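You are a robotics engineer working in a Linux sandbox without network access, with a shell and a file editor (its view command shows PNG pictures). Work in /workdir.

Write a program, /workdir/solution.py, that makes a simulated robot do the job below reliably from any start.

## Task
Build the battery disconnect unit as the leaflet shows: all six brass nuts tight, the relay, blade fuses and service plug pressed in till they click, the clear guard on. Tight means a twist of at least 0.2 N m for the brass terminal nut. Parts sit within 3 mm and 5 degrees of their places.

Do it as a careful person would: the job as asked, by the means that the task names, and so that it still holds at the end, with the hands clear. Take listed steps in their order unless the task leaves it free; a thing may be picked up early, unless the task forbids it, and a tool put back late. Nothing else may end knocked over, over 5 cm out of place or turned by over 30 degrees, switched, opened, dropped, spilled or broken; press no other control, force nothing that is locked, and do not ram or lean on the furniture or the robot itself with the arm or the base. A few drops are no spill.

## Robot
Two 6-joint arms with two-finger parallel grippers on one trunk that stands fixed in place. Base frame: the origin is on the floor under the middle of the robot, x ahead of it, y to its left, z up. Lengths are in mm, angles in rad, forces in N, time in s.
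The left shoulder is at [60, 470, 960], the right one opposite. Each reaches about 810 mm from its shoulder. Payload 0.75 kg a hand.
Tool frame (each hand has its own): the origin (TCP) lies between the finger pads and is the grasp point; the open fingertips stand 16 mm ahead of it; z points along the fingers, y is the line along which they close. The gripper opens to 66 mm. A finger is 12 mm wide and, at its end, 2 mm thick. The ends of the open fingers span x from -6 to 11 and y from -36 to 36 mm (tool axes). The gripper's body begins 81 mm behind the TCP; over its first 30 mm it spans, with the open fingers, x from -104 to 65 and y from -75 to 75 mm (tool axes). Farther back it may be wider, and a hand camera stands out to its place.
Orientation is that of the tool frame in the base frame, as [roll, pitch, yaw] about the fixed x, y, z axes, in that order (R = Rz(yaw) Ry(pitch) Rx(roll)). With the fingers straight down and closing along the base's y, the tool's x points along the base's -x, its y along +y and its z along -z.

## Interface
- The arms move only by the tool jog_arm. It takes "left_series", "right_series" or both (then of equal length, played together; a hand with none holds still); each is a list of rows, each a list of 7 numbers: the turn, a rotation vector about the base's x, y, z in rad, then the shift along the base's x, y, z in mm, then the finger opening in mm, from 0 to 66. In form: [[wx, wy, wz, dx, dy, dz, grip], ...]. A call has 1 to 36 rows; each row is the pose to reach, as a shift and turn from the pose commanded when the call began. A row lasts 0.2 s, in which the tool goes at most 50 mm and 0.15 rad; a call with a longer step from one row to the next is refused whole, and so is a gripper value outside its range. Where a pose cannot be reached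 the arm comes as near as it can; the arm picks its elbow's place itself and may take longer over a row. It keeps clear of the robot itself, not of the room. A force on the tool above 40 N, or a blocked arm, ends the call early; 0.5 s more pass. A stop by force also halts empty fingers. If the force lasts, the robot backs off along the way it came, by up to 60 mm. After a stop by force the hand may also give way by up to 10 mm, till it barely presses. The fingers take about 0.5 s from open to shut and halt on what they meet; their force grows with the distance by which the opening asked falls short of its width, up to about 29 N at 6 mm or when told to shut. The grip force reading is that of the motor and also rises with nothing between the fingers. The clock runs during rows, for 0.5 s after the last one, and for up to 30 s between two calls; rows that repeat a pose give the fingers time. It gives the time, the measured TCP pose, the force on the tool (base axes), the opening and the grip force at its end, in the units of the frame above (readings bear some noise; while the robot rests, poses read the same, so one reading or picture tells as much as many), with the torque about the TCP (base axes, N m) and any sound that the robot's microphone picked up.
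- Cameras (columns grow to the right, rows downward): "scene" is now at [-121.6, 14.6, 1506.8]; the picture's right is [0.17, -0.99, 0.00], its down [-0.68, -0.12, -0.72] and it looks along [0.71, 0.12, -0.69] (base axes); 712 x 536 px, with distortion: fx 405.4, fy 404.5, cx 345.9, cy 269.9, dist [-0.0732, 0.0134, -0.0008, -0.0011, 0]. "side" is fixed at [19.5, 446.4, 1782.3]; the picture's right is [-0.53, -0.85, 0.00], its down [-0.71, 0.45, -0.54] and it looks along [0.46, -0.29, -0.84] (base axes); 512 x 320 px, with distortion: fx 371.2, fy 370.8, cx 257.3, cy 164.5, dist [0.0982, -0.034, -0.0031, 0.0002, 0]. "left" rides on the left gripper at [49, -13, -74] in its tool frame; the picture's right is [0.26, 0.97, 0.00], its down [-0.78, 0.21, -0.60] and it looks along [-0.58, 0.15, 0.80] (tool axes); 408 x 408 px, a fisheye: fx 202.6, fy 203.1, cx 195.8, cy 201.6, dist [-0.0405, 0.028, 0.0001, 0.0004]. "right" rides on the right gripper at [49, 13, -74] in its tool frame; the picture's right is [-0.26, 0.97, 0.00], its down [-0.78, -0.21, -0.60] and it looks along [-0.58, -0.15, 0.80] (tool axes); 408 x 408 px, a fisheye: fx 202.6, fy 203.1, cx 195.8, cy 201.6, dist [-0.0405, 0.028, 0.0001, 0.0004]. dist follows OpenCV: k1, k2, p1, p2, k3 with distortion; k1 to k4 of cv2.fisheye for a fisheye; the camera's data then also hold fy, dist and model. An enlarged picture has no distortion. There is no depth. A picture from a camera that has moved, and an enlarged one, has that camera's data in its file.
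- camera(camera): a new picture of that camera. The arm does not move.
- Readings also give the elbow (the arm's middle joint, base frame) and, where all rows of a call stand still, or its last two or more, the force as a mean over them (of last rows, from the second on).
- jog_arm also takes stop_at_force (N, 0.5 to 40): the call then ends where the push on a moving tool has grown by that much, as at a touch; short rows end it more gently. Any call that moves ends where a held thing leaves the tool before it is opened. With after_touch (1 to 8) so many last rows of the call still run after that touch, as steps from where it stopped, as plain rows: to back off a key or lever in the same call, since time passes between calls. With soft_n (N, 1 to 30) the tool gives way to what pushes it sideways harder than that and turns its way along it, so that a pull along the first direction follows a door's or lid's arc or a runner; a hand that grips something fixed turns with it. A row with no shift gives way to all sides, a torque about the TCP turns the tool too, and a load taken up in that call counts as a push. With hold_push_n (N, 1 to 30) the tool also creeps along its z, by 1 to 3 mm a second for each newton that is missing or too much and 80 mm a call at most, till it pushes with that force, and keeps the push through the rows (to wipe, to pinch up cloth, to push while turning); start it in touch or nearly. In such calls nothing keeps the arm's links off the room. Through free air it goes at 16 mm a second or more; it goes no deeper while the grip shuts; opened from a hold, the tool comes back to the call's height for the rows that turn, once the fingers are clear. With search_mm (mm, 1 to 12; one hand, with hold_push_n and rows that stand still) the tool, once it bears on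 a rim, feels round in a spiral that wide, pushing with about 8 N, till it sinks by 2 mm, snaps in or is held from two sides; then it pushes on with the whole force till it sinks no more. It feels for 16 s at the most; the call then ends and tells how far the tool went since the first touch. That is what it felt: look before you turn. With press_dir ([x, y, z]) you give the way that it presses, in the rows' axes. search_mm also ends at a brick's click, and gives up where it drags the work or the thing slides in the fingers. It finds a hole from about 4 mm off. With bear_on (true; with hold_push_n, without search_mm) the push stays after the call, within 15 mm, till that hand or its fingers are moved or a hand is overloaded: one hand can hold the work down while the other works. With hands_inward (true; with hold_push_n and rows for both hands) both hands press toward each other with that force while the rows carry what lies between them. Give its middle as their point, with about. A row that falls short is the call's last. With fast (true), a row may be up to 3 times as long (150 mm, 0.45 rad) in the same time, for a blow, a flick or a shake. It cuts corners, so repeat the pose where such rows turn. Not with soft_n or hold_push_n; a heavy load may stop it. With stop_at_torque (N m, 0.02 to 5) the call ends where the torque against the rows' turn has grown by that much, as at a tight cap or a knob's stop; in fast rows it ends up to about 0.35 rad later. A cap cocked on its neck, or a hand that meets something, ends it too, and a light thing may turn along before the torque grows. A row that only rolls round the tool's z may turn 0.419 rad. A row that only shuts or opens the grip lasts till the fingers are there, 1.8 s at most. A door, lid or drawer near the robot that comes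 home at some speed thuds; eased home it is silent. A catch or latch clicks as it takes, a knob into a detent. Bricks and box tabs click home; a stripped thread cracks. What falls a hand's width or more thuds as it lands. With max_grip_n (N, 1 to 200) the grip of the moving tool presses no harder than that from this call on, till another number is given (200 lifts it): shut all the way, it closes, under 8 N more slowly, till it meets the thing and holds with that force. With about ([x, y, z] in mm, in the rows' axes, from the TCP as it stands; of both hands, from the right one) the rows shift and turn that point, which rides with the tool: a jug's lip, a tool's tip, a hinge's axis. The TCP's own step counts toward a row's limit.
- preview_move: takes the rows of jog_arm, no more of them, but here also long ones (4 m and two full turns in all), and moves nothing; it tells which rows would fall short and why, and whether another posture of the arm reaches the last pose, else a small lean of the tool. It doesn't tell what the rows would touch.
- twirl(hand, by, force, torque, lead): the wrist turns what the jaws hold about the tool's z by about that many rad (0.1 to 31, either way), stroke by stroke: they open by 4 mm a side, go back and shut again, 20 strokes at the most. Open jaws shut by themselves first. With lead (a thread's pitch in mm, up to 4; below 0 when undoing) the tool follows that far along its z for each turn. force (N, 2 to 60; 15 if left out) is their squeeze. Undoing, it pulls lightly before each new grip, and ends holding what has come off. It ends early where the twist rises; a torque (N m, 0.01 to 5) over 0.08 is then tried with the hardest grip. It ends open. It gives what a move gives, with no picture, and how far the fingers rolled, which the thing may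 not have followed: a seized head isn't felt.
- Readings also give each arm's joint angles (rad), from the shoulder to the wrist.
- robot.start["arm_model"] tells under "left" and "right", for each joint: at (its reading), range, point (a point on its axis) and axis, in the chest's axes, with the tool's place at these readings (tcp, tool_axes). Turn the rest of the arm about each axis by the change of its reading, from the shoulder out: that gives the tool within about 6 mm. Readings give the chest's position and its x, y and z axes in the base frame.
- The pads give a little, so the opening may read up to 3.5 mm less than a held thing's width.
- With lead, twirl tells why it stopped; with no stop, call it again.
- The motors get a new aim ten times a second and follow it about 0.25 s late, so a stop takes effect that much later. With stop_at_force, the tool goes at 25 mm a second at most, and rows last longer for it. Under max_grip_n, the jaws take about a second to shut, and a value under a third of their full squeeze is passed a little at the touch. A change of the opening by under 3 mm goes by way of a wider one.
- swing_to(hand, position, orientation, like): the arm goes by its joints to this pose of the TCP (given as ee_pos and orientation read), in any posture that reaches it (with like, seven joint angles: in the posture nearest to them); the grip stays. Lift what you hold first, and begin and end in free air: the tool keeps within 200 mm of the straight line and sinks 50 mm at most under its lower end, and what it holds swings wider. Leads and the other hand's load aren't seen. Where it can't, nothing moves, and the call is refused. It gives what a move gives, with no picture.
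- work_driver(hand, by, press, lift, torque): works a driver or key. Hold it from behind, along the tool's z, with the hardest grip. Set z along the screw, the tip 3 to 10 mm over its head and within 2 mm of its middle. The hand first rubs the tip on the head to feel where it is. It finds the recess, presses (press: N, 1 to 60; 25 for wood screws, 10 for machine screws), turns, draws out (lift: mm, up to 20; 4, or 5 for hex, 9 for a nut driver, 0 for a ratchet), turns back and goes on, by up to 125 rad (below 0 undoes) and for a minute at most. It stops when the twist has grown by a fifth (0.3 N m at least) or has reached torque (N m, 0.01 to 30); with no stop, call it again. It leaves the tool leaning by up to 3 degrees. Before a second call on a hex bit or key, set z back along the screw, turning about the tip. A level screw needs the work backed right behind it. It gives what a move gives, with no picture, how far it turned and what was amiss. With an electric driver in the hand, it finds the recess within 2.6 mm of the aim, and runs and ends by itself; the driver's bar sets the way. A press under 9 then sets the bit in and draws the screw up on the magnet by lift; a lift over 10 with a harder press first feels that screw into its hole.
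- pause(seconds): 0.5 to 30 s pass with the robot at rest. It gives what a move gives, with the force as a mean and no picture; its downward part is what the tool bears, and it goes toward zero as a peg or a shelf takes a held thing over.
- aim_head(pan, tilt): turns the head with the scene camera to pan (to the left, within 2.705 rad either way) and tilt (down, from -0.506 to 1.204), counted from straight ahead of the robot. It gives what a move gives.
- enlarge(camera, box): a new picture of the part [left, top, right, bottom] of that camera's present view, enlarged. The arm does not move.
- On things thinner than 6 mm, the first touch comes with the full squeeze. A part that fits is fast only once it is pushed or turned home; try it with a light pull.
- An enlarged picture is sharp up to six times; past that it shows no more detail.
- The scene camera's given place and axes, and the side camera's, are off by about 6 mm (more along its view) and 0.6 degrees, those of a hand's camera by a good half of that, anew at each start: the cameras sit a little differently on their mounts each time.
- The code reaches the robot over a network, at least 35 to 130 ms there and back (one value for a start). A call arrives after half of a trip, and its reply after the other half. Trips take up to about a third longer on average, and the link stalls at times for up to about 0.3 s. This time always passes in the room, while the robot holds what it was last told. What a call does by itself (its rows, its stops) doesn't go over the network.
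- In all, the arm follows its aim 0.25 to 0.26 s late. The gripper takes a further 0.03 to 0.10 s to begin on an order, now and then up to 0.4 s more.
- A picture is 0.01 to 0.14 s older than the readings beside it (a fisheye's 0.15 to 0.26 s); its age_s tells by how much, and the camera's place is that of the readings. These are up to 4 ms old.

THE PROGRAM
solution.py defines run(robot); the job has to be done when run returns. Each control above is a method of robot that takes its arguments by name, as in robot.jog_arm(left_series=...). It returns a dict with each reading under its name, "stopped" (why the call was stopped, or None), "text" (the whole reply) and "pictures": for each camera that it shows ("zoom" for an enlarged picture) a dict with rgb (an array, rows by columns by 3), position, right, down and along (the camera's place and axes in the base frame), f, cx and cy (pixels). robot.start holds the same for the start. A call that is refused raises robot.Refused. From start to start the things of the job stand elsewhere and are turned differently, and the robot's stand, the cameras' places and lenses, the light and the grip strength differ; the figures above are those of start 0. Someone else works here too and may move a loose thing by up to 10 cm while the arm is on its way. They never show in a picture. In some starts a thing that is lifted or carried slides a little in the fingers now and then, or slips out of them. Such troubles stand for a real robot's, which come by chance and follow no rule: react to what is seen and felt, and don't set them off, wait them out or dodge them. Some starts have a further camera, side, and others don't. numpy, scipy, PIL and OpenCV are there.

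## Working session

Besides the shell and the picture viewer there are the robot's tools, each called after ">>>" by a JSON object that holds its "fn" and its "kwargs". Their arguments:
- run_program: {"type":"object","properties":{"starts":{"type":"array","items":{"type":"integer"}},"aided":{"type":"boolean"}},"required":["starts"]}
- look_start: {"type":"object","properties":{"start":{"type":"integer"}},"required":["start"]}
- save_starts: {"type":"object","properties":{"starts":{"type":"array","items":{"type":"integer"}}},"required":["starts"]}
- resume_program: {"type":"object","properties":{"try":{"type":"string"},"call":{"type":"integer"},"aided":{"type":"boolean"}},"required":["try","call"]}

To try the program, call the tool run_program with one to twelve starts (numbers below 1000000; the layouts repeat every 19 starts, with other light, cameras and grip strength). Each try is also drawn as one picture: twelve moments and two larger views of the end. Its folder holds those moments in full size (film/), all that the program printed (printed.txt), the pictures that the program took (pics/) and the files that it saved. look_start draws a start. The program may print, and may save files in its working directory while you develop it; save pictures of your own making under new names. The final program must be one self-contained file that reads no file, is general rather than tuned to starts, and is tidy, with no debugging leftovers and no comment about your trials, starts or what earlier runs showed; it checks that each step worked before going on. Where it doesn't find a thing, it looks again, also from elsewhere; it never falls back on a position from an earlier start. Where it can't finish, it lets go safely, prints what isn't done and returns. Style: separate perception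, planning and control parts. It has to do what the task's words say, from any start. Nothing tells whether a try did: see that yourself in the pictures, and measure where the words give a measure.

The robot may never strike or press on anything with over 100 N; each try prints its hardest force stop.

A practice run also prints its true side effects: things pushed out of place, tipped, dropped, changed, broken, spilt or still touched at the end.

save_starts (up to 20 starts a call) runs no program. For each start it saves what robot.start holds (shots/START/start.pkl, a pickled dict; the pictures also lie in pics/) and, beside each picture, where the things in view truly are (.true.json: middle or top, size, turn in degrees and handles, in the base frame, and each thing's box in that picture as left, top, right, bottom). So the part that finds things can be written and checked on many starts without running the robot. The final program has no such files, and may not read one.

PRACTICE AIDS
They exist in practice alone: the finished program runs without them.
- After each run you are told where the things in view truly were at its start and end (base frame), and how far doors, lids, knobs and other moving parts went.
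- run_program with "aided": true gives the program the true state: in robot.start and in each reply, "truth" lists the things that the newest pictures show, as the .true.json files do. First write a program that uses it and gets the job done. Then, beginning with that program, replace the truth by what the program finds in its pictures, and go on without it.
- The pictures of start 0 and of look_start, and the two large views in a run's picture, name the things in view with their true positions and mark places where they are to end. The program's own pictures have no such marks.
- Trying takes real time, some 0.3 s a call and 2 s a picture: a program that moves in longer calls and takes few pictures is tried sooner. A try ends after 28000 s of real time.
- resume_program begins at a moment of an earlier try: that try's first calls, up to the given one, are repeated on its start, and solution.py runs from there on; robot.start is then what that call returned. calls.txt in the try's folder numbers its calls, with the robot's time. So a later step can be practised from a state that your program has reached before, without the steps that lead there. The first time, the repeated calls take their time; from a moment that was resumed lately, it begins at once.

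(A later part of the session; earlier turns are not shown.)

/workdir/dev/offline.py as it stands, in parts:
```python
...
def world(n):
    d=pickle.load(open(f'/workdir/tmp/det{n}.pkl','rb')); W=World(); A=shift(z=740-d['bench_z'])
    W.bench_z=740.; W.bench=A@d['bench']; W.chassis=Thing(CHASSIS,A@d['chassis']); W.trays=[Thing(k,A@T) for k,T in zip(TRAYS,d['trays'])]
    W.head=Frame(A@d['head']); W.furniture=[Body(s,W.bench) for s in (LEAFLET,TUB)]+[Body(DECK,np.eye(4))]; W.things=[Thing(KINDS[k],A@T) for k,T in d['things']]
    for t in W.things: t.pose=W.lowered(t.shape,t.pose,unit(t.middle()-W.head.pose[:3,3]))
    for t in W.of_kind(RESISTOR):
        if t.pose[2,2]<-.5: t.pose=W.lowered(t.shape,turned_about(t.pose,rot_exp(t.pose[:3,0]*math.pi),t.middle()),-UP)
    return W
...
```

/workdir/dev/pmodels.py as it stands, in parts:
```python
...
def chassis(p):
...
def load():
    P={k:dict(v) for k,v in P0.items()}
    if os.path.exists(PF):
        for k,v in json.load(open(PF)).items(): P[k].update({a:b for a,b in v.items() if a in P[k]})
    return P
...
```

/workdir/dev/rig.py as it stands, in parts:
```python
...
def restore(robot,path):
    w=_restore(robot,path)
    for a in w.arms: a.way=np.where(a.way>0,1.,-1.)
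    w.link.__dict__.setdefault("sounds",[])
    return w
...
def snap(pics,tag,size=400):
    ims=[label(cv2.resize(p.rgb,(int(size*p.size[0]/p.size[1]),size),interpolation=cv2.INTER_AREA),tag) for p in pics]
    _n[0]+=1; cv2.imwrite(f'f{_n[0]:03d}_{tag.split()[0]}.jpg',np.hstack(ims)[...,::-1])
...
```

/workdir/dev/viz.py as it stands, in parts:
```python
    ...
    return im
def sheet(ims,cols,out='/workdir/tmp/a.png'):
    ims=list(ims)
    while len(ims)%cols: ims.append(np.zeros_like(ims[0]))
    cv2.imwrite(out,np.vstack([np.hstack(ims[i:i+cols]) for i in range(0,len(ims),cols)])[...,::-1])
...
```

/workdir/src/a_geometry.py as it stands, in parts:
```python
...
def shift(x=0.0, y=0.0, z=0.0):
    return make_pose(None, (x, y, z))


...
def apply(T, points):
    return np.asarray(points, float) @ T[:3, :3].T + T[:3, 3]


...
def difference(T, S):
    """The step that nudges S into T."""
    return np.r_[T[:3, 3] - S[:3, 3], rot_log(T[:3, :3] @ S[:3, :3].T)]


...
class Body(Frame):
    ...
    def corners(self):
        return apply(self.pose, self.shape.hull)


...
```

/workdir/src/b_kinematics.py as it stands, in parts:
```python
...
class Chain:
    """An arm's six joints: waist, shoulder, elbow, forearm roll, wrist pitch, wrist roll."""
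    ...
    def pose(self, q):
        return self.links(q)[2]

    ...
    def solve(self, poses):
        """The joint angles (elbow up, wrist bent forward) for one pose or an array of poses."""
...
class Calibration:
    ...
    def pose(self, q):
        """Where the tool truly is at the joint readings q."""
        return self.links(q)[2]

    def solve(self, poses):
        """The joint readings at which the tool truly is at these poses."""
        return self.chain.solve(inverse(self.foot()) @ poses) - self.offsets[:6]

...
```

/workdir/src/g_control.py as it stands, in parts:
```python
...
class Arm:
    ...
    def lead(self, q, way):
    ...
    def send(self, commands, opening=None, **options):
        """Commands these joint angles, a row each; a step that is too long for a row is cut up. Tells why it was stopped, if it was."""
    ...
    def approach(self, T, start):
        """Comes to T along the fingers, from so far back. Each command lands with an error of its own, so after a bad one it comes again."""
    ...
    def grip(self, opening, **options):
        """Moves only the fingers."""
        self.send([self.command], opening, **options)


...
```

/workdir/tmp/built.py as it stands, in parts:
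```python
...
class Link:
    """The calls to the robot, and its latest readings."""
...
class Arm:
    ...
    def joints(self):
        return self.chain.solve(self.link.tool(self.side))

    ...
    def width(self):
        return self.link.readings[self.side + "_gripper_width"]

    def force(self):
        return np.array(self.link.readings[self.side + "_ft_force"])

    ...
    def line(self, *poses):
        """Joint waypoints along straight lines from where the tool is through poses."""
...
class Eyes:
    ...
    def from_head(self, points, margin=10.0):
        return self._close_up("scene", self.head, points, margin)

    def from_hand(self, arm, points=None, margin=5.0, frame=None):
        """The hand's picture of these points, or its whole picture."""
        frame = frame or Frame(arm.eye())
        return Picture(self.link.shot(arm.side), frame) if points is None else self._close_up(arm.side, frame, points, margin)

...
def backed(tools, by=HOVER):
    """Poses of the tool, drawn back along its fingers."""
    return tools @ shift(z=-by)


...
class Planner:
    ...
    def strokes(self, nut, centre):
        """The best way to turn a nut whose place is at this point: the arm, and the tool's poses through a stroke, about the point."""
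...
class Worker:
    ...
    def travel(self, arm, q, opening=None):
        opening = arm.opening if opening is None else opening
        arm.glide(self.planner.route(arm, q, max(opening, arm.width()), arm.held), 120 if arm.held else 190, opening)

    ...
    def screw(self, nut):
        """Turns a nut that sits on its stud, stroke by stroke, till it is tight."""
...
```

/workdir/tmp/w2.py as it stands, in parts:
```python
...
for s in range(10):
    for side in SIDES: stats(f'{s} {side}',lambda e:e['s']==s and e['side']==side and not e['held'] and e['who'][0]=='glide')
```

```bash
cd /workdir; grep -n -A8 "def nut_pieces" src/d_models.py; grep -n -A14 "FINGER_SHAPES *=" src/*.py | head -40; diff old/src_033/j_skills.py src/j_skills.py | head -150
```

```text
70:def nut_pieces():
71-    return [drum(0, 0, (5, 16), 27.7, "brass", sides=12), drum(0, 0, (0, 5), 17, "steel"), disc(0, 0, 16, 8.6, "hole"), disc(0, 0, 0, 8.6, "hole", -1)]
72-
73-
74-def resistor_pieces():
75-    pieces = [box(span(0, 47.8), span(0, 15.8), (0.1, 16), "brass", 2.5), box(span(0, 47.8), span(0, 11), (16, 17.8), "brass", edges=False)]
76-    return pieces + drilled_bar(72, 17.9, (0, 2), "brass", 60.0, 5.8)
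77-
78-
src/d_models.py:131:FINGER_SHAPES = {side: Shape(finger_pieces(side)) for side in (-1, 1)}
src/d_models.py-132-PALM_SHAPES = {side: Shape(palm_pieces(side)) for side in ("left", "right")}
src/d_models.py-133-FOREARM_SHAPE = Shape([box((-35, 35), (-45, 45), (-320, 30), "finger", edges=False)])
src/d_models.py-134-UPPER_ARM_SHAPE = Shape([box((-35, 35), (-45, 45), (0, 320), "finger", edges=False), box((0, 95), (-45, 45), (265, 335), "finger", edges=False)])
src/d_models.py-135-
src/d_models.py-136-
src/d_models.py-137-def hand_bodies(side, T, opening):
src/d_models.py-138-    return [Body(PALM_SHAPES[side], T)] + [Body(shape, T @ shift(y=s * opening / 2)) for s, shape in FINGER_SHAPES.items()]
src/d_models.py-139-
src/d_models.py-140-
src/d_models.py-141-HALF_TURN, QUARTER_TURN = rot_z(math.pi), make_pose(rot_z(math.pi / 2))
src/d_models.py-142-X_AXIS, Y_AXIS = np.eye(3)[:2]
src/d_models.py-143-UPRIGHT, ON_FACE, ON_SIDE = [np.eye(3)], [rot_y(a * DEG) for a in (90, -90)], [rot_x(a * DEG) for a in (90, -90)]
src/d_models.py-144-
src/d_models.py-145-
94,95c94
<         arm.glide(arm.line(backed(T, HOVER - 10), T), 40)
<         arm.settle(T)
---
>         arm.approach(T, HOVER - 10)
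169,170c168,170
<         thing, over = arm.held.thing, self.world.chassis.pose @ shift(z=place.depth + 16) @ goal
<         for _ in range(3):
---
>         thing = arm.held.thing
>         for _ in range(4):
>             over = self.world.chassis.pose @ shift(z=place.depth + 16) @ goal
174c174,175
<             if self.enter(arm, chassis, goal, place) and self.push_home(arm, chassis, goal, place):
---
>             entered = self.enter(arm, chassis, goal, place)
>             if entered and self.push_home(arm, chassis, goal, place):
176a178,182
>             if place.kind is RELAY and not entered:     # from above, it doesn't show which way its blades run
>                 arm.held, thing.pose = arm.held._replace(grasp=arm.held.grasp @ QUARTER_TURN), thing.pose @ QUARTER_TURN
>                 cost, goal = self.planner.goal_as_held(arm, place)
>                 if cost == np.inf:
>                     raise Trouble("the relay has to be taken anew, to go in a quarter turn round")
189a196,198
>             if place.kind is NUT and off[2] < -1.5:
>                 thing.pose = NUT.look_alikes(thing.pose)[0]
>                 raise Trouble(f"the {place.name} is upside down")
205c214
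<         arm.glide(arm.line(backed(shift(*centre) @ poses[0], 25), shift(*centre) @ poses[0]), 40)
---
>         arm.approach(shift(*centre) @ poses[0], 25)
226c235,236
<         arm.settle(poses[0], 1.6, 2)
---
>         if norm(difference(poses[0], arm.pose())[:3]) > 3.5:
>             arm.approach(poses[0], 8)
246,247c256
<             arm.glide(arm.line(T), 40)
<             arm.settle(T)
---
>             arm.approach(T, HOVER - 10)
256c265
<         stop = play(commands)
---
>         play(commands)
258c267
<         self.say("towed", way, gone, stop, [arm.force() for arm in self.arms])  # build: drop
---
>         self.say("towed", way, gone, [arm.force() for arm in self.arms])  # build: drop
```

```bash
cd /workdir; ls runs/036_start16/ck* | head -20; cat > solution.py <<'EOF'
import sys; sys.path.insert(0,'/workdir/dev')
from rig import *
def run(robot):
    w=restore(robot,'036_start16/ck_0437*.pkl')
    call=Link.call
    nut=[t for t in w.world.things if t.place][-1]
    def c(s,name,**a):
        r=call(s,name,**a)
        if name=='jog_arm':
            arm=w.arms[0]
            print('   >',s.calls,sys._getframe(3).f_code.co_name,len(a.get('left_series',[])),np.array(a.get('left_series',[[0]*7])[-1]),'pinch',apply(arm.pose(),PINCH*(0,0,1))-nut.pose[:3,3],'w',arm.width(),r['left_finger_force'],arm.force(),r['stopped'],'cmd-q',1e3*(arm.command-arm.joints()))
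        return r
    Link.call=c
    nut=[t for t in w.world.things if t.place and t.place.name=='back middle nut'][0]
    try: w.screw(nut)
    except Trouble as e:
        print(e); arm=w.arms[0]
        snap([w.eyes.from_hand(arm,nut.corners(),10),w.eyes.from_head(nut.corners(),25)],'miss',600)
EOF
```

```text
runs/036_start16/ck_0080_cal.pkl
runs/036_start16/ck_0236_chassis.pkl
runs/036_start16/ck_0259_back_contactor.pkl
runs/036_start16/ck_0283_front_contactor.pkl
runs/036_start16/ck_0308_main_fuse.pkl
runs/036_start16/ck_0336_current_sensor.pkl
runs/036_start16/ck_0359_back_left_nut.pkl
runs/036_start16/ck_0414_back_left_nut_tight.pkl
runs/036_start16/ck_0437_back_middle_nut.pkl
runs/036_start16/ck_0524_back_middle_nut_tight.pkl
runs/036_start16/ck_0546_back_right_nut.pkl
runs/036_start16/ck_0631_back_right_nut_tight.pkl
runs/036_start16/ck_0653_front_left_nut.pkl
runs/036_start16/ck_0706_front_left_nut_tight.pkl
runs/036_start16/ck_0729_front_middle_nut.pkl
runs/036_start16/ck_0785_front_middle_nut_tight.pkl
runs/036_start16/ck_0805_front_right_nut.pkl
runs/036_start16/ck_0870_front_right_nut_tight.pkl
runs/036_start16/ck_0894_barrier_plate.pkl
runs/036_start16/ck_0918_relay.pkl
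```

>>> {"fn": "resume_program", "kwargs": {"try": "036_start16", "call": 437}}

```text
start 16: the program ran to its end; ended at 682 s after 8 calls; force stops 0; side effects: none; picture: runs/037_start16/film.png
truly, at the start (base frame, mm): disconnect unit chassis middle [503.0, 75.0, 778.0], turned -90.0 degrees; contactor middle [698.0, -263.0, 765.0], turned -35.0 degrees; contactor middle [368.0, -428.0, 765.0], turned 18.0 degrees; main fuse middle [574.0, -253.0, 761.0], turned 91.0 degrees; current sensor middle [528.0, -298.0, 768.0], turned -90.0 degrees; barrier plate middle [469.0, 380.0, 780.0], turned -90.0 degrees; precharge resistor middle [366.0, -189.0, 757.0], turned -45.0 degrees; clear touch guard middle [576.0, 380.0, 795.0], turned -90.0 degrees; brass terminal nut middle [353.0, 401.0, 756.0], turned -140.0 degrees; brass terminal nut middle [355.0, 191.0, 748.0], turned 30.0 degrees; brass terminal nut middle [391.0, 582.0, 748.0], turned 109.0 degrees; brass terminal nut middle [304.0, 308.0, 748.0], turned 46.0 degrees; brass terminal nut middle [426.0, 243.0, 756.0], turned 139.0 degrees; brass terminal nut middle [298.0, 154.0, 748.0], turned 46.0 degrees; precharge relay middle [561.0, -392.0, 758.0], turned 29.0 degrees; yellow blade fuse middle [403.0, -319.0, 759.0], turned 158.0 degrees
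truly, at the end (base frame, mm): disconnect unit chassis middle [384.0, 77.0, 778.0], turned -91.0 degrees; contactor middle [455.0, 27.0, 781.0], turned 89.0 degrees; contactor middle [383.0, 30.0, 781.0], turned -91.0 degrees; main fuse middle [457.0, 122.0, 805.0], turned -92.0 degrees; current sensor middle [385.0, 124.0, 808.0], turned -91.0 degrees; barrier plate middle [469.0, 380.0, 780.0], turned -90.0 degrees; precharge resistor middle [469.0, 574.0, 749.0], turned 119.0 degrees; clear touch guard middle [576.0, 380.0, 795.0], turned -90.0 degrees; brass terminal nut middle [353.0, 401.0, 756.0], turned -140.0 degrees; brass terminal nut middle [387.0, 295.0, 756.0], turned -15.0 degrees; brass terminal nut middle [458.0, 170.0, 814.0], turned 97.0 degrees; brass terminal nut middle [304.0, 308.0, 748.0], turned 46.0 degrees; brass terminal nut middle [426.0, 243.0, 756.0], turned 138.0 degrees; brass terminal nut middle [456.0, 75.0, 821.0], turned 58.0 degrees; precharge relay middle [561.0, -392.0, 758.0], turned 29.0 degrees; yellow blade fuse middle [403.0, -319.0, 759.0], turned 158.0 degrees
RESTORE differs 0.30000000000002086
   > 438 follow 7 [  0.26   0.16   0.24  -6.82 -13.29 -32.89  34.  ] pinch [-1.11  2.63 45.06] w 33.9 0.1 [-19.8  18.5  -2.1] None cmd-q [ -72.   -227.18  313.6   171.08 -311.86 -426.75]
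   left q 0.64 [ 0.35 -0.24  0.49 -0.44 -0.4  -0.42]
[440 677s c1 f1] strokes left 22 tilt 0 [ 0.75 -0.33  8.47]
   > 441 follow 7 [  0.01   0.     0.01  -0.83   1.1  -35.87  34.  ] pinch [-0.66  2.25 13.2 ] w 33.9 0.2 [ 4.3 -3.7  4.8] None cmd-q [  0.81 -40.68 -53.84   2.4   79.63   4.05]
   > 442 ease 1 [-0.02 -0.02 -0.    4.77 -4.38 14.79 34.  ] pinch [ 0.4  -0.04 18.68] w 33.9 0.1 [-16.3  14.6  -1.4] None cmd-q [  1.01  -7.34  24.1   -1.16 -20.22   2.58]
   > 443 grip 1 [0. 0. 0. 0. 0. 0. 0.] pinch [ 0.55 -1.1  20.21] w 0.0 26.0 [-5.4  5.2  0.3] None cmd-q [  0.01 -15.82  -4.56  -1.63  -5.79   1.92]
the fingers missed the nut
```

```bash
cd /workdir; grep -n -A16 "def settle" old/src_033/g_control.py; grep -n -A9 "def lead" old/src_033/g_control.py; grep -n -A5 "def ease" old/src_033/g_control.py; cat > solution.py <<'EOF'
import sys; sys.path.insert(0,'/workdir/dev')
from rig import *
def run(robot):
    w=restore(robot,'036_start16/ck_0437*.pkl')
    nut=[t for t in w.world.things if t.place and t.place.name=='back middle nut'][0]
    end = (w.world.chassis.pose @ nut.place.pose)[:3, 3]
    arm,poses=w.planner.strokes(nut,end)
    T=shift(*nut.pose[:3,3]+20*UP)@poses[0]; q=arm.model.solve(T)
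    w.travel(arm,arm.model.solve(backed(T,20)),34)
    def pr(tag): print(tag.ljust(10),difference(arm.pose(),T)[:3],'q-t',1e3*(arm.joints()-q),'c-t',1e3*(arm.command-q),arm.force())
    print(q,1e3*arm.lead(q,0),1e3*arm.lead(q,1))
    for rows in (1,3,6,12,1,6):
        arm.approach(T,20); pr('appr')
        arm.send(np.linspace(arm.command,q+arm.lead(q,0),rows+1)[1:]); pr('ease%d'%rows)
        arm.grip(0); pr('grip'); arm.grip(34); pr('open')
    arm.approach(T,20); pr('appr')
    arm.grip(0); pr('grip')
    for k in range(2):
        arm.send([np.r_[arm.command[:5],q[5]-3]]); pr('roll'); arm.send([np.r_[arm.command[:5],q[5]]]); pr('roll')
EOF
```

```text
196:    def settle(self, T, within=1.3, tries=3):
197-        """Each command lands with an error of its own: goes to T again till the readings say that the tool is near."""
198-        aim = T
199-        for _ in range(tries):
200-            miss = difference(T, self.pose())
201-            if norm(miss[:3]) < within:
202-                break
203-            aim = nudge(aim, 0.35 * miss)
204-            self.follow([self.model.solve(aim)])
205-        self.confirm(T, 3.5)
206-
207-    def confirm(self, T, within):
208-        if norm(difference(T, self.pose())[:3]) > within:
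209-            raise Trouble(f"the {self.side} hand did not get to where it was sent")
210-
211-    def press(self, T, force):
212-        """Goes on to the pose T, and bears down there with this force."""
100:    def lead(self, q, way):
101-        upper, fore, tool = self.chain.links(q)
102-        out = np.array([math.cos(q[0]), self.chain.sign * math.sin(q[0]), 0])
103-        wrist, forearm, hand = (fore[:3, 3] - upper[:3, 3]) @ out / 100, FOREARM * fore[:3, 2] @ out / 100, WRIST_TO_TOOL * tool[:3, 2] @ out / 100
104-        sag = np.array([0, 0.55 - 5.37 * wrist, -1.9 - 1.74 * (forearm + 0.3 * hand), 0, -hand, 0])
105-        friction = np.array([1.6, 7.4 + 2.69 * wrist, 7.2, 0.5, 3.0, 1.0])
106-        return 1e-3 * (sag + way * friction) + self.give(q, UP * (self.held.thing.kind.weight if self.held else 0))
107-
108-    def resync(self):
109-        """Makes the commanded pose known, as it is neither at the start nor after a stop."""
217:    def ease(self, q=None):
218-        """Takes the push off the joints, so that they stay where they are, or creep toward q."""
219-        q = self.joints() if q is None else q
220-        self.send([q + self.lead(q, 0)])
221-
222-    def grip(self, opening, **options):
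```

>>> {"fn": "resume_program", "kwargs": {"try": "036_start16", "call": 437}}

```text
start 16: the program ran to its end; ended at 724 s after 31 calls; force stops 0; side effects: none; picture: runs/038_start16/film.png
truly, at the start (base frame, mm): disconnect unit chassis middle [503.0, 75.0, 778.0], turned -90.0 degrees; contactor middle [698.0, -263.0, 765.0], turned -35.0 degrees; contactor middle [368.0, -428.0, 765.0], turned 18.0 degrees; main fuse middle [574.0, -253.0, 761.0], turned 91.0 degrees; current sensor middle [528.0, -298.0, 768.0], turned -90.0 degrees; barrier plate middle [469.0, 380.0, 780.0], turned -90.0 degrees; precharge resistor middle [366.0, -189.0, 757.0], turned -45.0 degrees; clear touch guard middle [576.0, 380.0, 795.0], turned -90.0 degrees; brass terminal nut middle [353.0, 401.0, 756.0], turned -140.0 degrees; brass terminal nut middle [355.0, 191.0, 748.0], turned 30.0 degrees; brass terminal nut middle [391.0, 582.0, 748.0], turned 109.0 degrees; brass terminal nut middle [304.0, 308.0, 748.0], turned 46.0 degrees; brass terminal nut middle [426.0, 243.0, 756.0], turned 139.0 degrees; brass terminal nut middle [298.0, 154.0, 748.0], turned 46.0 degrees; precharge relay middle [561.0, -392.0, 758.0], turned 29.0 degrees; yellow blade fuse middle [403.0, -319.0, 759.0], turned 158.0 degrees
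truly, at the end (base frame, mm): disconnect unit chassis middle [384.0, 77.0, 778.0], turned -91.0 degrees; contactor middle [455.0, 27.0, 781.0], turned 89.0 degrees; contactor middle [383.0, 30.0, 781.0], turned -91.0 degrees; main fuse middle [457.0, 122.0, 805.0], turned -92.0 degrees; current sensor middle [385.0, 124.0, 808.0], turned -91.0 degrees; barrier plate middle [469.0, 380.0, 780.0], turned -90.0 degrees; precharge resistor middle [469.0, 574.0, 749.0], turned 119.0 degrees; clear touch guard middle [576.0, 380.0, 795.0], turned -90.0 degrees; brass terminal nut middle [353.0, 401.0, 756.0], turned -140.0 degrees; brass terminal nut middle [387.0, 295.0, 756.0], turned -15.0 degrees; brass terminal nut middle [458.0, 170.0, 814.0], turned 97.0 degrees; brass terminal nut middle [304.0, 308.0, 748.0], turned 46.0 degrees; brass terminal nut middle [426.0, 243.0, 756.0], turned 138.0 degrees; brass terminal nut middle [456.0, 75.0, 821.0], turned 59.0 degrees; precharge relay middle [561.0, -392.0, 758.0], turned 29.0 degrees; yellow blade fuse middle [403.0, -319.0, 759.0], turned 158.0 degrees
[-0.39 -1.22  0.97] q-t [ 1.42 -0.16 -3.03  1.8   1.2   4.13] c-t [ 2.4  -6.86  0.19  2.5  -3.6   2.8 ] [ 3.6 -3.1  6.2]
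ease12     [-0.15 -0.4  -1.07] q-t [ 0.86  4.27 -4.43 -0.43  2.79  4.29] c-t [  0.   -29.13  -7.01   0.    -0.     0.  ] [ 2.3 -2.  -1.8]
grip       [-0.15 -0.4  -0.97] q-t [ 0.86  4.17 -4.58 -0.44  3.04  4.32] c-t [  0.   -29.13  -7.01   0.    -0.     0.  ] [ 1.7 -2.1 -1.3]
open       [-0.07 -0.41 -0.78] q-t [ 0.58  2.55 -2.17  0.12  0.38  3.56] c-t [  0.   -29.13  -7.01   0.    -0.     0.  ] [ 2.1 -1.3 -1.8]
appr       [-0.05 -0.81  0.42] q-t [ 1.11  3.24 -7.55 -0.03  5.63 -0.21] c-t [ 2.4  -6.86  0.19  2.5  -3.6  -2.8 ] [ 4.7 -3.   5. ]
ease1      [-0.44 -0.29 -0.97] q-t [ 1.09  3.2  -2.75 -0.43  2.56  1.46] c-t [  0.   -29.13  -7.01   0.    -0.     0.  ] [ 2.1 -2.  -1.7]
grip       [-0.36 -0.3  -0.88] q-t [ 0.8   1.68 -0.19  0.14 -0.35  0.66] c-t [  0.   -29.13  -7.01   0.    -0.     0.  ] [ 1.3 -1.9 -1.1]
open       [-0.26 -0.3  -0.68] q-t [ 0.68  1.83 -1.14  0.12  0.47  0.65] c-t [  0.   -29.13  -7.01   0.    -0.     0.  ] [ 0.6 -2.4 -2.4]
appr       [ 0.11 -1.23  1.19] q-t [ 1.07  0.86 -5.7   1.04  2.33 -0.92] c-t [ 2.4  -6.86  0.19  2.5  -3.6  -2.8 ] [ 3.3 -2.8  5.3]
ease6      [0.07 0.19 0.07] q-t [ 0.34  0.51 -1.21 -1.9   1.75 -2.06] c-t [  0.   -29.13  -7.01   0.    -0.     0.  ] [-6.2  5.1 -2.6]
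grip       [0.17 0.09 0.17] q-t [ 0.35  1.06 -2.59 -1.92  2.57 -1.93] c-t [  0.   -29.13  -7.01   0.    -0.     0.  ] [ 4.  -4.5 -0.4]
open       [0.17 0.09 0.27] q-t [ 0.35  0.96 -2.75 -1.93  2.82 -1.9 ] c-t [  0.   -29.13  -7.01   0.    -0.     0.  ] [ 4.6 -4.2 -0.1]
appr       [-1.04 -0.62  0.54] q-t [  0.92  -8.02  13.24   3.4  -11.85   1.5 ] c-t [ 2.4  -6.86  0.19  2.5  -3.6   2.8 ] [ 3.7 -2.6  5.9]
grip       [-2.23  0.41 -3.66] q-t [1.23 4.04 4.87 3.15 0.95 2.49] c-t [ 2.4  -6.86  0.19  2.5  -3.6   2.8 ] [-14.5  13.5  -0.3]
roll       [-2.43  1.03 -5.64] q-t [    0.81     5.58     8.77     2.83    -2.19 -2994.15] c-t [    2.4     -6.86     0.19     2.5     -3.6  -3000.  ] [-7.7  7.6  1.6]
roll       [-1.88  0.07 -6.54] q-t [  1.44   6.05  10.89   2.67 -10.58 -11.83] c-t [ 2.4  -6.86  0.19  2.5  -3.6   0.  ] [ 7.5 -6.1  2.7]
roll       [-2.14  0.2  -5.83] q-t [    1.8      7.09     6.52     2.08    -3.94 -2991.2 ] c-t [    2.4     -6.86     0.19     2.5     -3.6  -3000.  ] [ 0.2 -0.1  2.6]
roll       [-2.6   1.12 -7.09] q-t [  1.68   7.    11.03   0.73  -5.02 -10.4 ] c-t [ 2.4  -6.86  0.19  2.5  -3.6   0.  ] [-10.9  10.6  -0.8]
```

```bash
cd /workdir; head -22 runs/038_start16/printed.txt | cut -c1-200
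```

```text
RESTORE differs 0.30000000000002086
[0.73 0.82 0.96 0.14 1.36 2.87] [  0.   -29.13  -7.01   0.    -0.     0.  ] [ 2.4  -6.86  0.19  2.5   3.6   2.8 ]
appr       [-0.35  0.8  -2.12] q-t [ 0.02 -0.88  8.91 -1.64 -7.25 -0.61] c-t [ 2.4  -6.86  0.19 -2.5  -3.6   2.8 ] [ 6.1 -4.7  4.6]
ease1      [-0.62  1.44 -2.22] q-t [-0.43  0.22  7.17 -1.77 -2.35 -1.43] c-t [  0.   -29.13  -7.01   0.    -0.     0.  ] [-9.6  9.4 -4.4]
grip       [-0.4   0.93  0.08] q-t [-0.    0.16 -0.56 -1.99  5.32  0.07] c-t [  0.   -29.13  -7.01   0.    -0.     0.  ] [-6.6  5.6 -3.5]
open       [-0.33  0.83  0.34] q-t [-0.51 -0.87  0.49 -0.47  3.86 -1.99] c-t [  0.   -29.13  -7.01   0.    -0.     0.  ] [-4.6  5.2 -2. ]
appr       [ 0.06  0.39 -1.72] q-t [ 0.16  1.94  2.21 -2.02 -2.73  2.23] c-t [ 2.4  -6.86  0.19 -2.5  -3.6   2.8 ] [ 5.6 -4.3  5.7]
ease3      [-0.62  1.15 -2.64] q-t [-0.29  2.29  4.7  -1.04 -1.14  1.72] c-t [  0.   -29.13  -7.01   0.    -0.     0.  ] [-7.   5.7 -5.4]
grip       [-0.7   1.15 -2.13] q-t [-0.    3.21  1.23 -1.65  3.26  2.72] c-t [  0.   -29.13  -7.01   0.    -0.     0.  ] [-9.5  8.2 -5.4]
open       [-0.14  0.6  -2.22] q-t [ 0.13  1.26  5.19 -1.95 -4.88  0.9 ] c-t [  0.   -29.13  -7.01   0.    -0.     0.  ] [ 0.7 -0.7 -3.7]
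appr       [-0.66 -0.46 -1.84] q-t [ 0.65  5.54 -4.19  2.28  3.48  0.47] c-t [ 2.4  -6.86  0.19  2.5  -3.6   2.8 ] [-1.9  2.9  3.4]
ease6      [-0.43  0.25 -2.09] q-t [-0.02  5.88 -3.94  0.77  4.63  0.31] c-t [  0.   -29.13  -7.01   0.    -0.     0.  ] [-6.3  7.  -3.7]
grip       [ 0.17  0.19 -1.61] q-t [ 0.39  3.91 -1.88 -2.35  0.55  0.95] c-t [  0.   -29.13  -7.01   0.    -0.     0.  ] [ 7.  -5.6 -2.2]
open       [ 0.17  0.09 -1.41] q-t [ 0.53  4.02 -2.77 -2.37  1.31  1.19] c-t [  0.   -29.13  -7.01   0.    -0.     0.  ] [-0.3 -0.6 -3. ]
appr       [-0.39 -1.22  0.97] q-t [ 1.42 -0.16 -3.03  1.8   1.2   4.13] c-t [ 2.4  -6.86  0.19  2.5  -3.6   2.8 ] [ 3.6 -3.1  6.2]
ease12     [-0.15 -0.4  -1.07] q-t [ 0.86  4.27 -4.43 -0.43  2.79  4.29] c-t [  0.   -29.13  -7.01   0.    -0.     0.  ] [ 2.3 -2.  -1.8]
grip       [-0.15 -0.4  -0.97] q-t [ 0.86  4.17 -4.58 -0.44  3.04  4.32] c-t [  0.   -29.13  -7.01   0.    -0.     0.  ] [ 1.7 -2.1 -1.3]
open       [-0.07 -0.41 -0.78] q-t [ 0.58  2.55 -2.17  0.12  0.38  3.56] c-t [  0.   -29.13  -7.01   0.    -0.     0.  ] [ 2.1 -1.3 -1.8]
appr       [-0.05 -0.81  0.42] q-t [ 1.11  3.24 -7.55 -0.03  5.63 -0.21] c-t [ 2.4  -6.86  0.19  2.5  -3.6  -2.8 ] [ 4.7 -3.   5. ]
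ease1      [-0.44 -0.29 -0.97] q-t [ 1.09  3.2  -2.75 -0.43  2.56  1.46] c-t [  0.   -29.13  -7.01   0.    -0.     0.  ] [ 2.1 -2.  -1.7]
grip       [-0.36 -0.3  -0.88] q-t [ 0.8   1.68 -0.19  0.14 -0.35  0.66] c-t [  0.   -29.13  -7.01   0.    -0.     0.  ] [ 1.3 -1.9 -1.1]
open       [-0.26 -0.3  -0.68] q-t [ 0.68  1.83 -1.14  0.12  0.47  0.65] c-t [  0.   -29.13  -7.01   0.    -0.     0.  ] [ 0.6 -2.4 -2.4]
```

```bash
cd /workdir; cat > tmp/a.py <<'EOF'
from rig import *
import matplotlib
EOF
./py tmp/a.py 2>&1 | tail -1; cat > tmp/w3.py <<'EOF'
from rig import *
run=sys.argv[1]; rows=[]
for s in sys.argv[2:]:
    L=pickle.load(open(f'/workdir/runs/{run}_start{s}/log.pkl','rb'))
    im=np.full((130,1500,3),255,np.uint8)
    for k,side in enumerate(SIDES):
        c=Chain(side); x0=750*k
        for v in (-5,0,5): cv2.line(im,(x0,int(65-v*8)),(x0+740,int(65-v*8)),(200,200,200),1)
        E=[e for e in L if e['side']==side and e['who'][0]=='glide' and not e['stop']][:245]
        for i,e in enumerate(E):
            d=difference(c.pose(e['q']),c.pose(e['target']))
            for v,col in zip(d[:3],((255,0,0),(0,160,0),(0,0,255))): cv2.circle(im,(x0+3*i,int(np.clip(65-v*8,0,129))),1,col,-1)
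            if i%25==0: cv2.putText(im,str(e['call']),(x0+3*i,125),0,0.35,(0,0,0))
        cv2.putText(im,f'{s} {side}',(x0,12),0,0.45,(0,0,0))
    rows.append(im)
cv2.imwrite('/workdir/tmp/a.png',np.vstack(rows)[...,::-1])
EOF
./py tmp/w3.py 036 10 11 12 13 14 15 16 17 18
```

```text
ModuleNotFoundError: No module named 'matplotlib'
```

View /workdir/tmp/a.png

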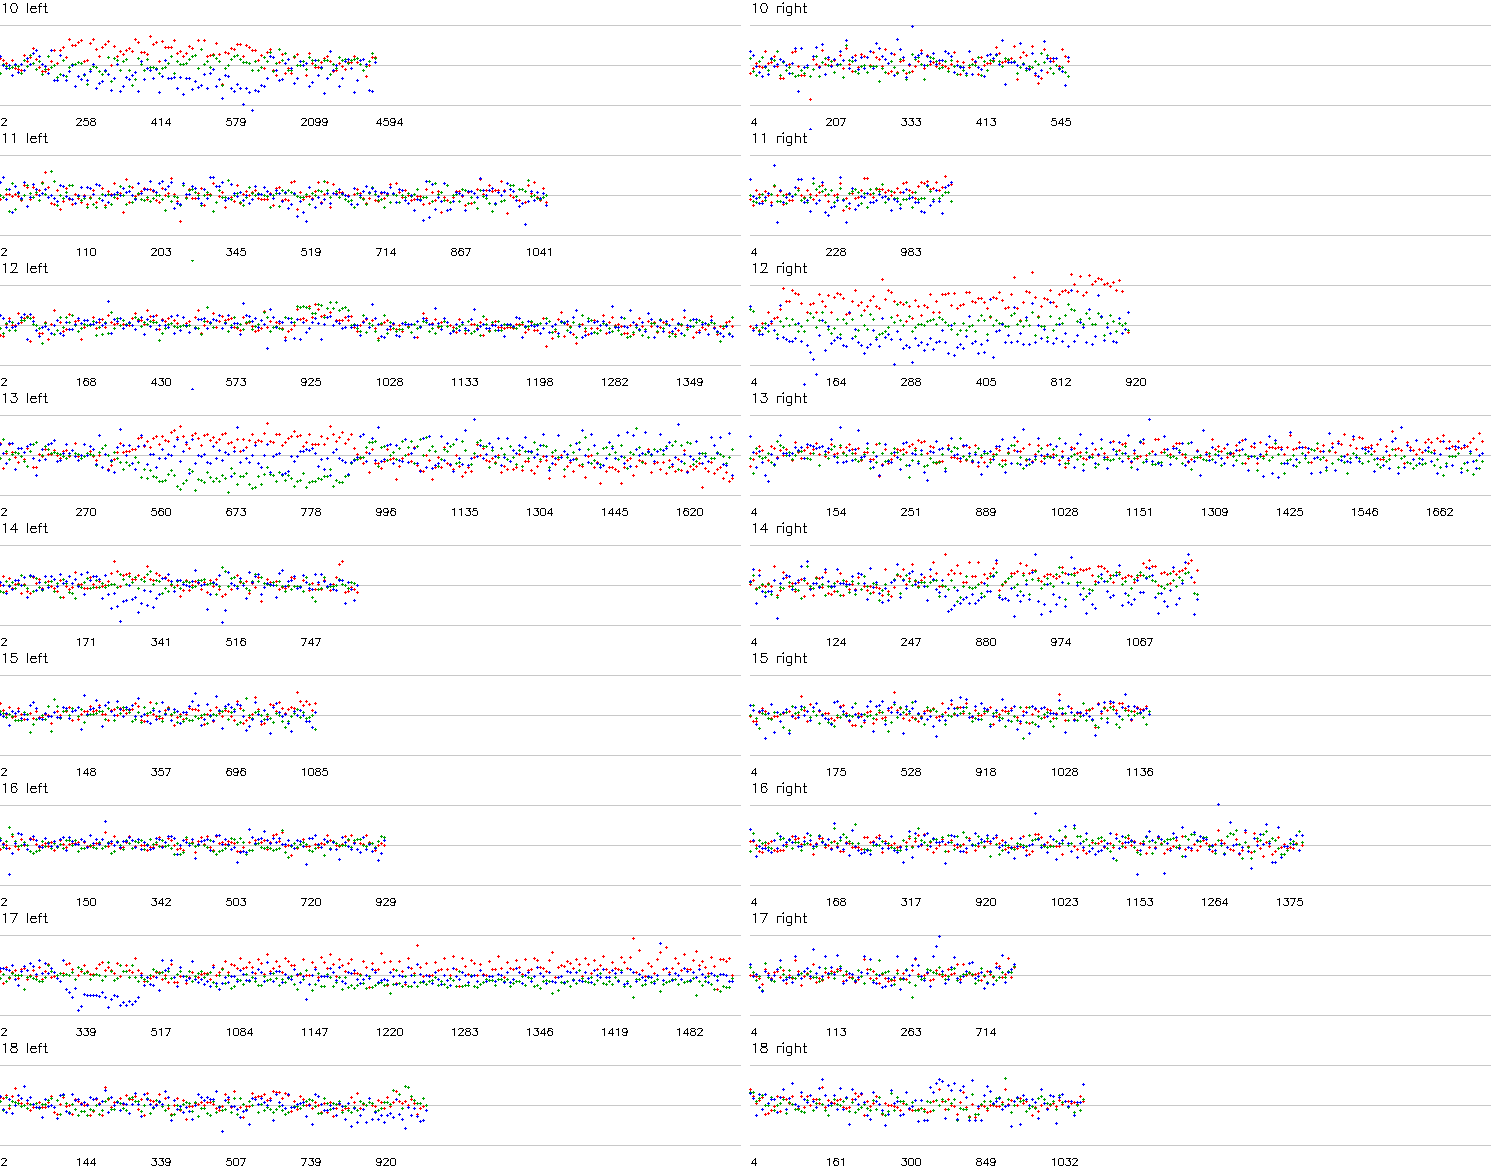

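```bash
cd /workdir; cat > tmp/w4.py <<'EOF'
from rig import *
run,s,side,lo,hi=sys.argv[1:6]; c=Chain(side)
L=pickle.load(open(f'/workdir/runs/{run}_start{s}/log.pkl','rb'))
calls=[l.split()[-1] for l in open(f'/workdir/runs/{run}_start{s}/calls.txt')]
print('swings',[i+1 for i,n in enumerate(calls) if n=='swing_to' and int(lo)<=i<=int(hi)])
for e in L:
    if e['side']==side and int(lo)<=e['call']<=int(hi):
        print(e['call'],e['who'][:2],(difference(c.pose(e['q']),c.pose(e['target']))*K).round(1),e['target'],(e['stop'] or '')[:40])
EOF
./py tmp/w4.py 036 12 right 75 135; ./py tmp/w4.py 036 17 left 120 260;  ./py tmp/w4.py 036 13 left 290 440
```

```text
swings [90]
77 ['glide', 'travel'] [ 0.9 -1.2 -1.7 -0.4 -0.2  0.2] [ 0.65  0.84  1.04  0.81  0.84 -0.08] 
80 ['glide', 'travel'] [ 1.9  0.4  2.4 -0.2 -0.3 -0. ] [-0.59 -0.34  2.06  0.    1.43 -0.59] 
134 ['glide', 'travel'] [ 4.5 -0.2 -1.5  0.5  0.3 -0. ] [ 1.01  0.67  1.46 -0.11  1.01  1.48] 
swings [185, 187, 189, 191, 193, 195, 197, 199, 201, 203, 205]
124 ['glide', 'travel'] [ 0.5 -0.4  1.   0.  -0.2 -0.1] [ 0.89  0.47  1.9  -0.61  0.68 -1.67] 
126 ['glide', 'approach'] [-0.2 -0.5  0.  -0.1 -0.1  0.3] [ 0.85  0.57  1.89 -0.7   0.56 -1.6 ] 
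128 ['glide', 'back_off'] [ 1.  -0.8  1.8 -0.3 -0.2  0. ] [ 0.85  0.5   1.89 -0.63  0.61 -1.68] 
130 ['glide', 'back_off'] [-0.5 -0.8  0.2 -0.2 -0.1  0.1] [ 0.88  0.38  1.91 -0.56  0.7  -1.73] 
131 ['glide', 'travel'] [ 0.4 -0.3  1.4  0.2 -0.3 -0.1] [-0.59 -0.34  2.06 -0.    1.43 -0.59] 
144 ['glide', 'travel'] [ 1.4  1.2  0.2  0.1 -0.2  0. ] [0.41 0.49 1.86 0.49 0.87 1.16] 
147 ['glide', 'travel'] [-0.3  0.5  0.8  0.3 -0.2  0.2] [-0.59 -0.34  2.06 -0.    1.43 -0.59] 
160 ['glide', 'travel'] [-0.2  0.3  0.3  0.3  0.3  0.1] [ 0.74  0.8   1.36 -0.89  0.36 -2.09] 
161 ['glide', 'approach'] [-0.  -0.  -0.4 -0.1 -0.  -0. ] [ 0.72  0.95  1.18 -0.79  0.37 -2.21] 
172 ['glide', 'back_off'] [ 0.2  0.1 -0.8  0.   0.2  0. ] [ 0.93  0.59  1.78 -1.43  0.41 -1.36] 
174 ['glide', 'travel'] [ 0.2 -0.1  1.8  0.3 -0.5 -0.1] [-0.59 -0.34  2.06 -0.    1.43 -0.59] 
swings [328, 333]
294 ['glide', 'approach'] [-0.2 -0.   0.7  0.   0.1  0. ] [ 0.8   0.91  0.88 -0.04  1.37  2.9 ] 
315 ['glide', 'approach'] [-0.7 -1.3 -1.1 -0.2 -0.   0. ] [ 0.8   0.9   0.91 -0.04  1.35  2.9 ] 
320 ['_stroke', 'screw'] [ 0.9 -0.8  1.7 -0.1 -0.2 -0.3] [ 0.8   0.9   0.91 -0.04  1.34  2.9 ] 
325 ['_stroke', 'screw'] [-0.4 -1.3  2.4 -0.3 -0.1 -0. ] [ 0.8   0.9   0.91 -0.04  1.34  2.9 ] 
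330 ['_stroke', 'screw'] [ 0.7 -0.3  3.1 -0.1 -0.3 -0.4] [ 0.8   0.9   0.91 -0.04  1.34  2.9 ] 
335 ['glide', 'back_off'] [-0.   0.3  2.5 -0.  -0.1 -0.1] [ 0.81  0.85  0.85 -0.04  1.45  2.82] 
339 ['glide', 'travel'] [-1.6  0.8 -1.6  0.2  0.1 -0.1] [0.31 0.34 2.18 0.89 0.54 1.36] 
342 ['glide', 'approach'] [0.1 1.2 0.1 0.1 0.2 0.1] [0.35 0.47 2.17 1.2  0.46 1.07] 
344 ['glide', 'back_off'] [-1.8 -0.1 -1.9  0.2  0.3 -0.6] [0.35 0.38 2.17 1.04 0.49 1.25] 
347 ['glide', 'travel'] [-1.4 -0.8 -0.7  0.1  0.2 -0.2] [0.83 0.78 1.17 0.32 0.72 2.48] 
350 ['glide', 'aim'] [-0.6  0.4 -2.2 -0.1 -0.  -0.1] [0.83 0.8  1.17 0.32 0.71 2.48] 
353 ['enter', 'seat'] [ 0.  -0.8  3.1 -0.3 -0.4 -0.2] [0.83 0.82 1.17 0.32 0.7  2.47] 
356 ['glide', 'back_off'] [ 0.3 -0.5  0.9 -0.1  0.1 -0.1] [0.81 0.69 1.28 0.33 0.72 2.45] 
359 ['glide', 'travel'] [ 1.4 -0.9  3.2  0.4 -0.3 -0. ] [-0.59 -0.34  2.06 -0.    1.43 -0.59] 
```

```bash
cd /workdir; for d in runs/033_start* runs/036_start*; do echo $d $(grep -h "] strokes" $d/printed.txt | awk '{print substr($6,1,1) $7 "@" $9}' | head -9); done; grep -A9 "] strokes" runs/036_start17/printed.txt | grep -v "miss\|left q\|chassis\|plan\|==" | cut -c1-130 | sed -n 1,32p; tail -c 1500 runs/036_start10/calls.txt | head -3
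```

```text
runs/033_start0 l15@10 l15@10 l5@31 l6@31 r11@45 r11@38 l45@0 l45@0 l19@10
runs/033_start1 l11@0 l15@0 l15@0 l15@0 l13@0 l15@0 r11@38 r11@38 r17@17
runs/033_start2 l46@0 r12@24 r45@0 l46@0 l46@0 r46@0
runs/033_start3 l45@0 r13@17 r45@0 r45@0 r45@0 r45@0 r45@0 r45@0 r45@0
runs/033_start4 l45@0 r14@10 r46@0 l46@0 r46@0 r46@0
runs/033_start5 l12@17 r12@24 r46@0 l46@0 r20@10
runs/033_start6 l46@0 r13@31 r45@0 l45@0 l45@0
runs/033_start7 l45@0 l45@0 r16@17 l46@0 l46@0 r46@0
runs/033_start8 l12@17 l12@17 r9@45 r9@45 r9@45 r9@45 r9@45 r9@45 r9@45
runs/033_start9 l23@10 l8@31 r16@24 r16@24 l46@0 l46@0 l18@10
runs/036_start10 l5@45 l5@45 l5@45 l5@45 l5@45 l5@45 l5@45 l5@45
runs/036_start11 l27@0 l45@0 l18@17 l45@0 l45@0 l45@0
runs/036_start12 l46@0 l20@0 r15@17 r18@24 r18@24 l46@0 l46@0
runs/036_start13 l46@0 r13@17 r46@0 l45@0 l45@0 l45@0 l45@0 r45@0
runs/036_start14 l45@0 l19@0 r16@17 l46@0 l46@0 r46@0
runs/036_start15 l45@0 r11@24 r46@0 l45@0 l45@0 l45@0 r46@0
runs/036_start16 l46@0 l22@0 l45@0 r18@17 l46@0 l46@0 r46@0
runs/036_start17 l10@31 r9@38 r16@24 l20@17 r14@24
runs/036_start18 l46@0 l19@0 r18@24 l46@0 l46@0 r46@0
[354 576s c78 f56] strokes left 10 tilt 31 [-0.7  -0.27  7.91]
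--
[536 922s c81 f64] strokes right 9 tilt 38 [-0.28 -0.36  7.62]
   stroke False 43/60 25.7 24.1 True [-0.8  0.3 -2.5] [0.53 0.65 0.08]
   stroke False 53/60 25.8 24.5 True [-3.6 -2.4 -2.5] [ 0.12 -0.35 -0.38]
[693 1281s c82 f65] screwed 6.3 turns 2 True [-0.4  -1.28 -0.76]
Trouble: the nut is not where it was.
[697 1288s c83 f67] trouble
--
[735 1330s c89 f76] strokes right 16 tilt 24 [-0.18 -0.5   7.94]
   stroke False 106/112 25.7 24.4 True [-2.2 -0.7 -1.1] [ 0.15 -0.82 -1.21]
   stroke False 40/112 25.6 24.0 True [-4.7 -3.1 -5.3] [-0.98 -1.22 -0.16]
[824 1564s c90 f77] screwed 6.6 turns 2 True [-1.72 -2.38  0.73]
[829 1574s c91 f79] take nut left off 0.8 1.7 tilt 23 up 0.0
   at grasp [-0.9   0.44  0.81  0.09 -0.16  0.03] width 26.0 26.8 29.0
--
[848 1602s c92 f84] strokes left 20 tilt 17 [ 0.48 -0.36  7.46]
   stroke False 80/142 25.1 23.1 True [ 7.3 -7.4  1.1] [-6.68  6.6   0.05]
   ! 920 jog_arm None stopped in row 19 (left hand): the force on the tool passed its limit at 40 N (the readings are from after t
   stroke False 149/142 25.8 0.1 True [ 2.5 -2.3 -0.7] [ 9.78 18.38 -3.84]
   ! 925 jog_arm None stopped in row 12 (left hand): the force on the tool passed its limit at 40 N (the readings are from after t
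   stroke False 93/142 25.1 0.0 True [ 2.4 -2.3 -0.1] [-4.99 14.91 -3.37]
   stroke False 2/142 25.3 24.7 True [ 5.2 -6.3 -2.4] [-2.33 -4.87  0.08]
   stroke False 1/142 25.3 25.4 True [-5.5  6.  -4. ] [ 0.61 -2.2  -0.31]
[940 1862s c93 f85] screwed 8.3 turns 2 True [ 4.01 -1.43  0.22]
--
[963 1903s c95 f92] strokes right 14 tilt 24 [ 0.09 -0.66  7.72]
   stroke False 9/98 24.7 24.3 True [ 3.2  2.7 -1.6] [-0.86 -1.17  0.63]
   stroke False 13/98 25.3 24.3 True [-0.1  1.3 -4.4] [-0.87  0.58 -0.6 ]
[1072 2162s c96 f93] screwed 7.0 turns 2 True [-1.   -1.05 -0.01]
arm
4527 7575.1 s jog_arm
4528 7577.2 s jog_arm
```

```bash
cd /workdir; for s in 12 17; do echo "### $s"; grep -A60 "== front right nut$" runs/036_start$s/printed.txt | grep -v "miss\|shows\|held q\|left q\|at grasp" | cut -c1-120 | head -22; done; ls runs/036_start12/ck* | tail -2; ls runs/036_start17/ck* | tail -2
```

```text
### 12
[1078 1742s c103 f126] == front right nut
   chassis q 0.59 [-0.09 -0.07 -0.02]
[1079 1742s c111 f127] plan inf (False, 'left')
[1082 1754s c112 f128] take nut left off 1.7 1.2 tilt 1 up 2.5
[1095 1768s c121 f131] plan inf (False, 'left')
[1098 1778s c122 f132] take nut left off 1.7 1.4 tilt 1 up 2.0
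[1111 1792s c131 f135] plan inf (False, 'left')
[1114 1802s c132 f136] take nut left off 1.6 1.4 tilt 1 up 2.0
[1127 1815s c140 f139] plan inf (False, 'left')
[1130 1826s c141 f140] take nut left off 1.0 1.2 tilt 1 up 1.5
[1142 1839s c149 f143] plan inf (False, 'left')
[1145 1849s c149 f144] take nut left off 1.9 1.9 tilt 1 up 2.5
[1158 1862s c159 f147] plan inf (False, 'left')
[1161 1874s c160 f148] take nut left off 0.5 1.2 tilt 1 up 1.5
[1173 1888s c168 f151] plan inf (False, 'left')
[1176 1898s c169 f152] take nut left off 2.1 2.0 tilt 1 up 2.0
[1189 1912s c177 f155] plan inf (False, 'left')
[1192 1922s c178 f156] take nut left off 1.2 0.8 tilt 1 up 1.5
[1205 1936s c186 f159] plan inf (False, 'left')
[1208 1946s c187 f160] take nut left off 1.3 1.6 tilt 1 up 1.5
[1221 1961s c193 f163] plan inf (False, 'left')
[1224 1968s c194 f164] take nut left off 1.5 1.1 tilt 1 up 2.0
### 17
[1072 2162s c96 f93] == front right nut
   chassis q 0.61 [-0.51 -0.27  0.06]
[1073 2162s c101 f94] plan inf None
[1077 2177s c106 f95] plan inf None
[1080 2183s c112 f96] plan inf None
[1083 2190s c117 f97] plan inf (False, 'left')
[1086 2199s c117 f98] take nut left off 1.0 1.2 tilt 1 up 2.5
[1098 2215s c123 f101] plan inf (False, 'left')
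[1101 2226s c124 f102] take nut left off 0.8 1.8 tilt 1 up 1.5
[1113 2245s c131 f105] plan inf (False, 'left')
[1116 2252s c131 f106] take nut left off 1.6 0.5 tilt 2 up 1.5
[1128 2276s c137 f109] plan inf (False, 'left')
[1131 2287s c138 f110] take nut left off 1.5 1.7 tilt 1 up 1.5
[1143 2304s c143 f113] plan inf (False, 'left')
[1146 2313s c143 f114] take nut left off 1.0 2.1 tilt 1 up 1.5
[1158 2331s c148 f117] plan inf (False, 'left')
[1162 2345s c149 f118] take nut left off 0.8 1.6 tilt 2 up 1.5
[1173 2358s c154 f121] plan inf (False, 'left')
[1176 2363s c154 f122] take nut left off 1.4 0.4 tilt 2 up 1.5
Trouble: there is no way to get the front right nut into its place.
[1188 2388s c155 f125] trouble
   chassis q 0.61 [-0.16 -0.05  0.  ]
runs/036_start12/ck_1024_front_middle_nut.pkl
runs/036_start12/ck_1078_front_middle_nut_tight.pkl
runs/036_start17/ck_0959_front_middle_nut.pkl
runs/036_start17/ck_1072_front_middle_nut_tight.pkl
```

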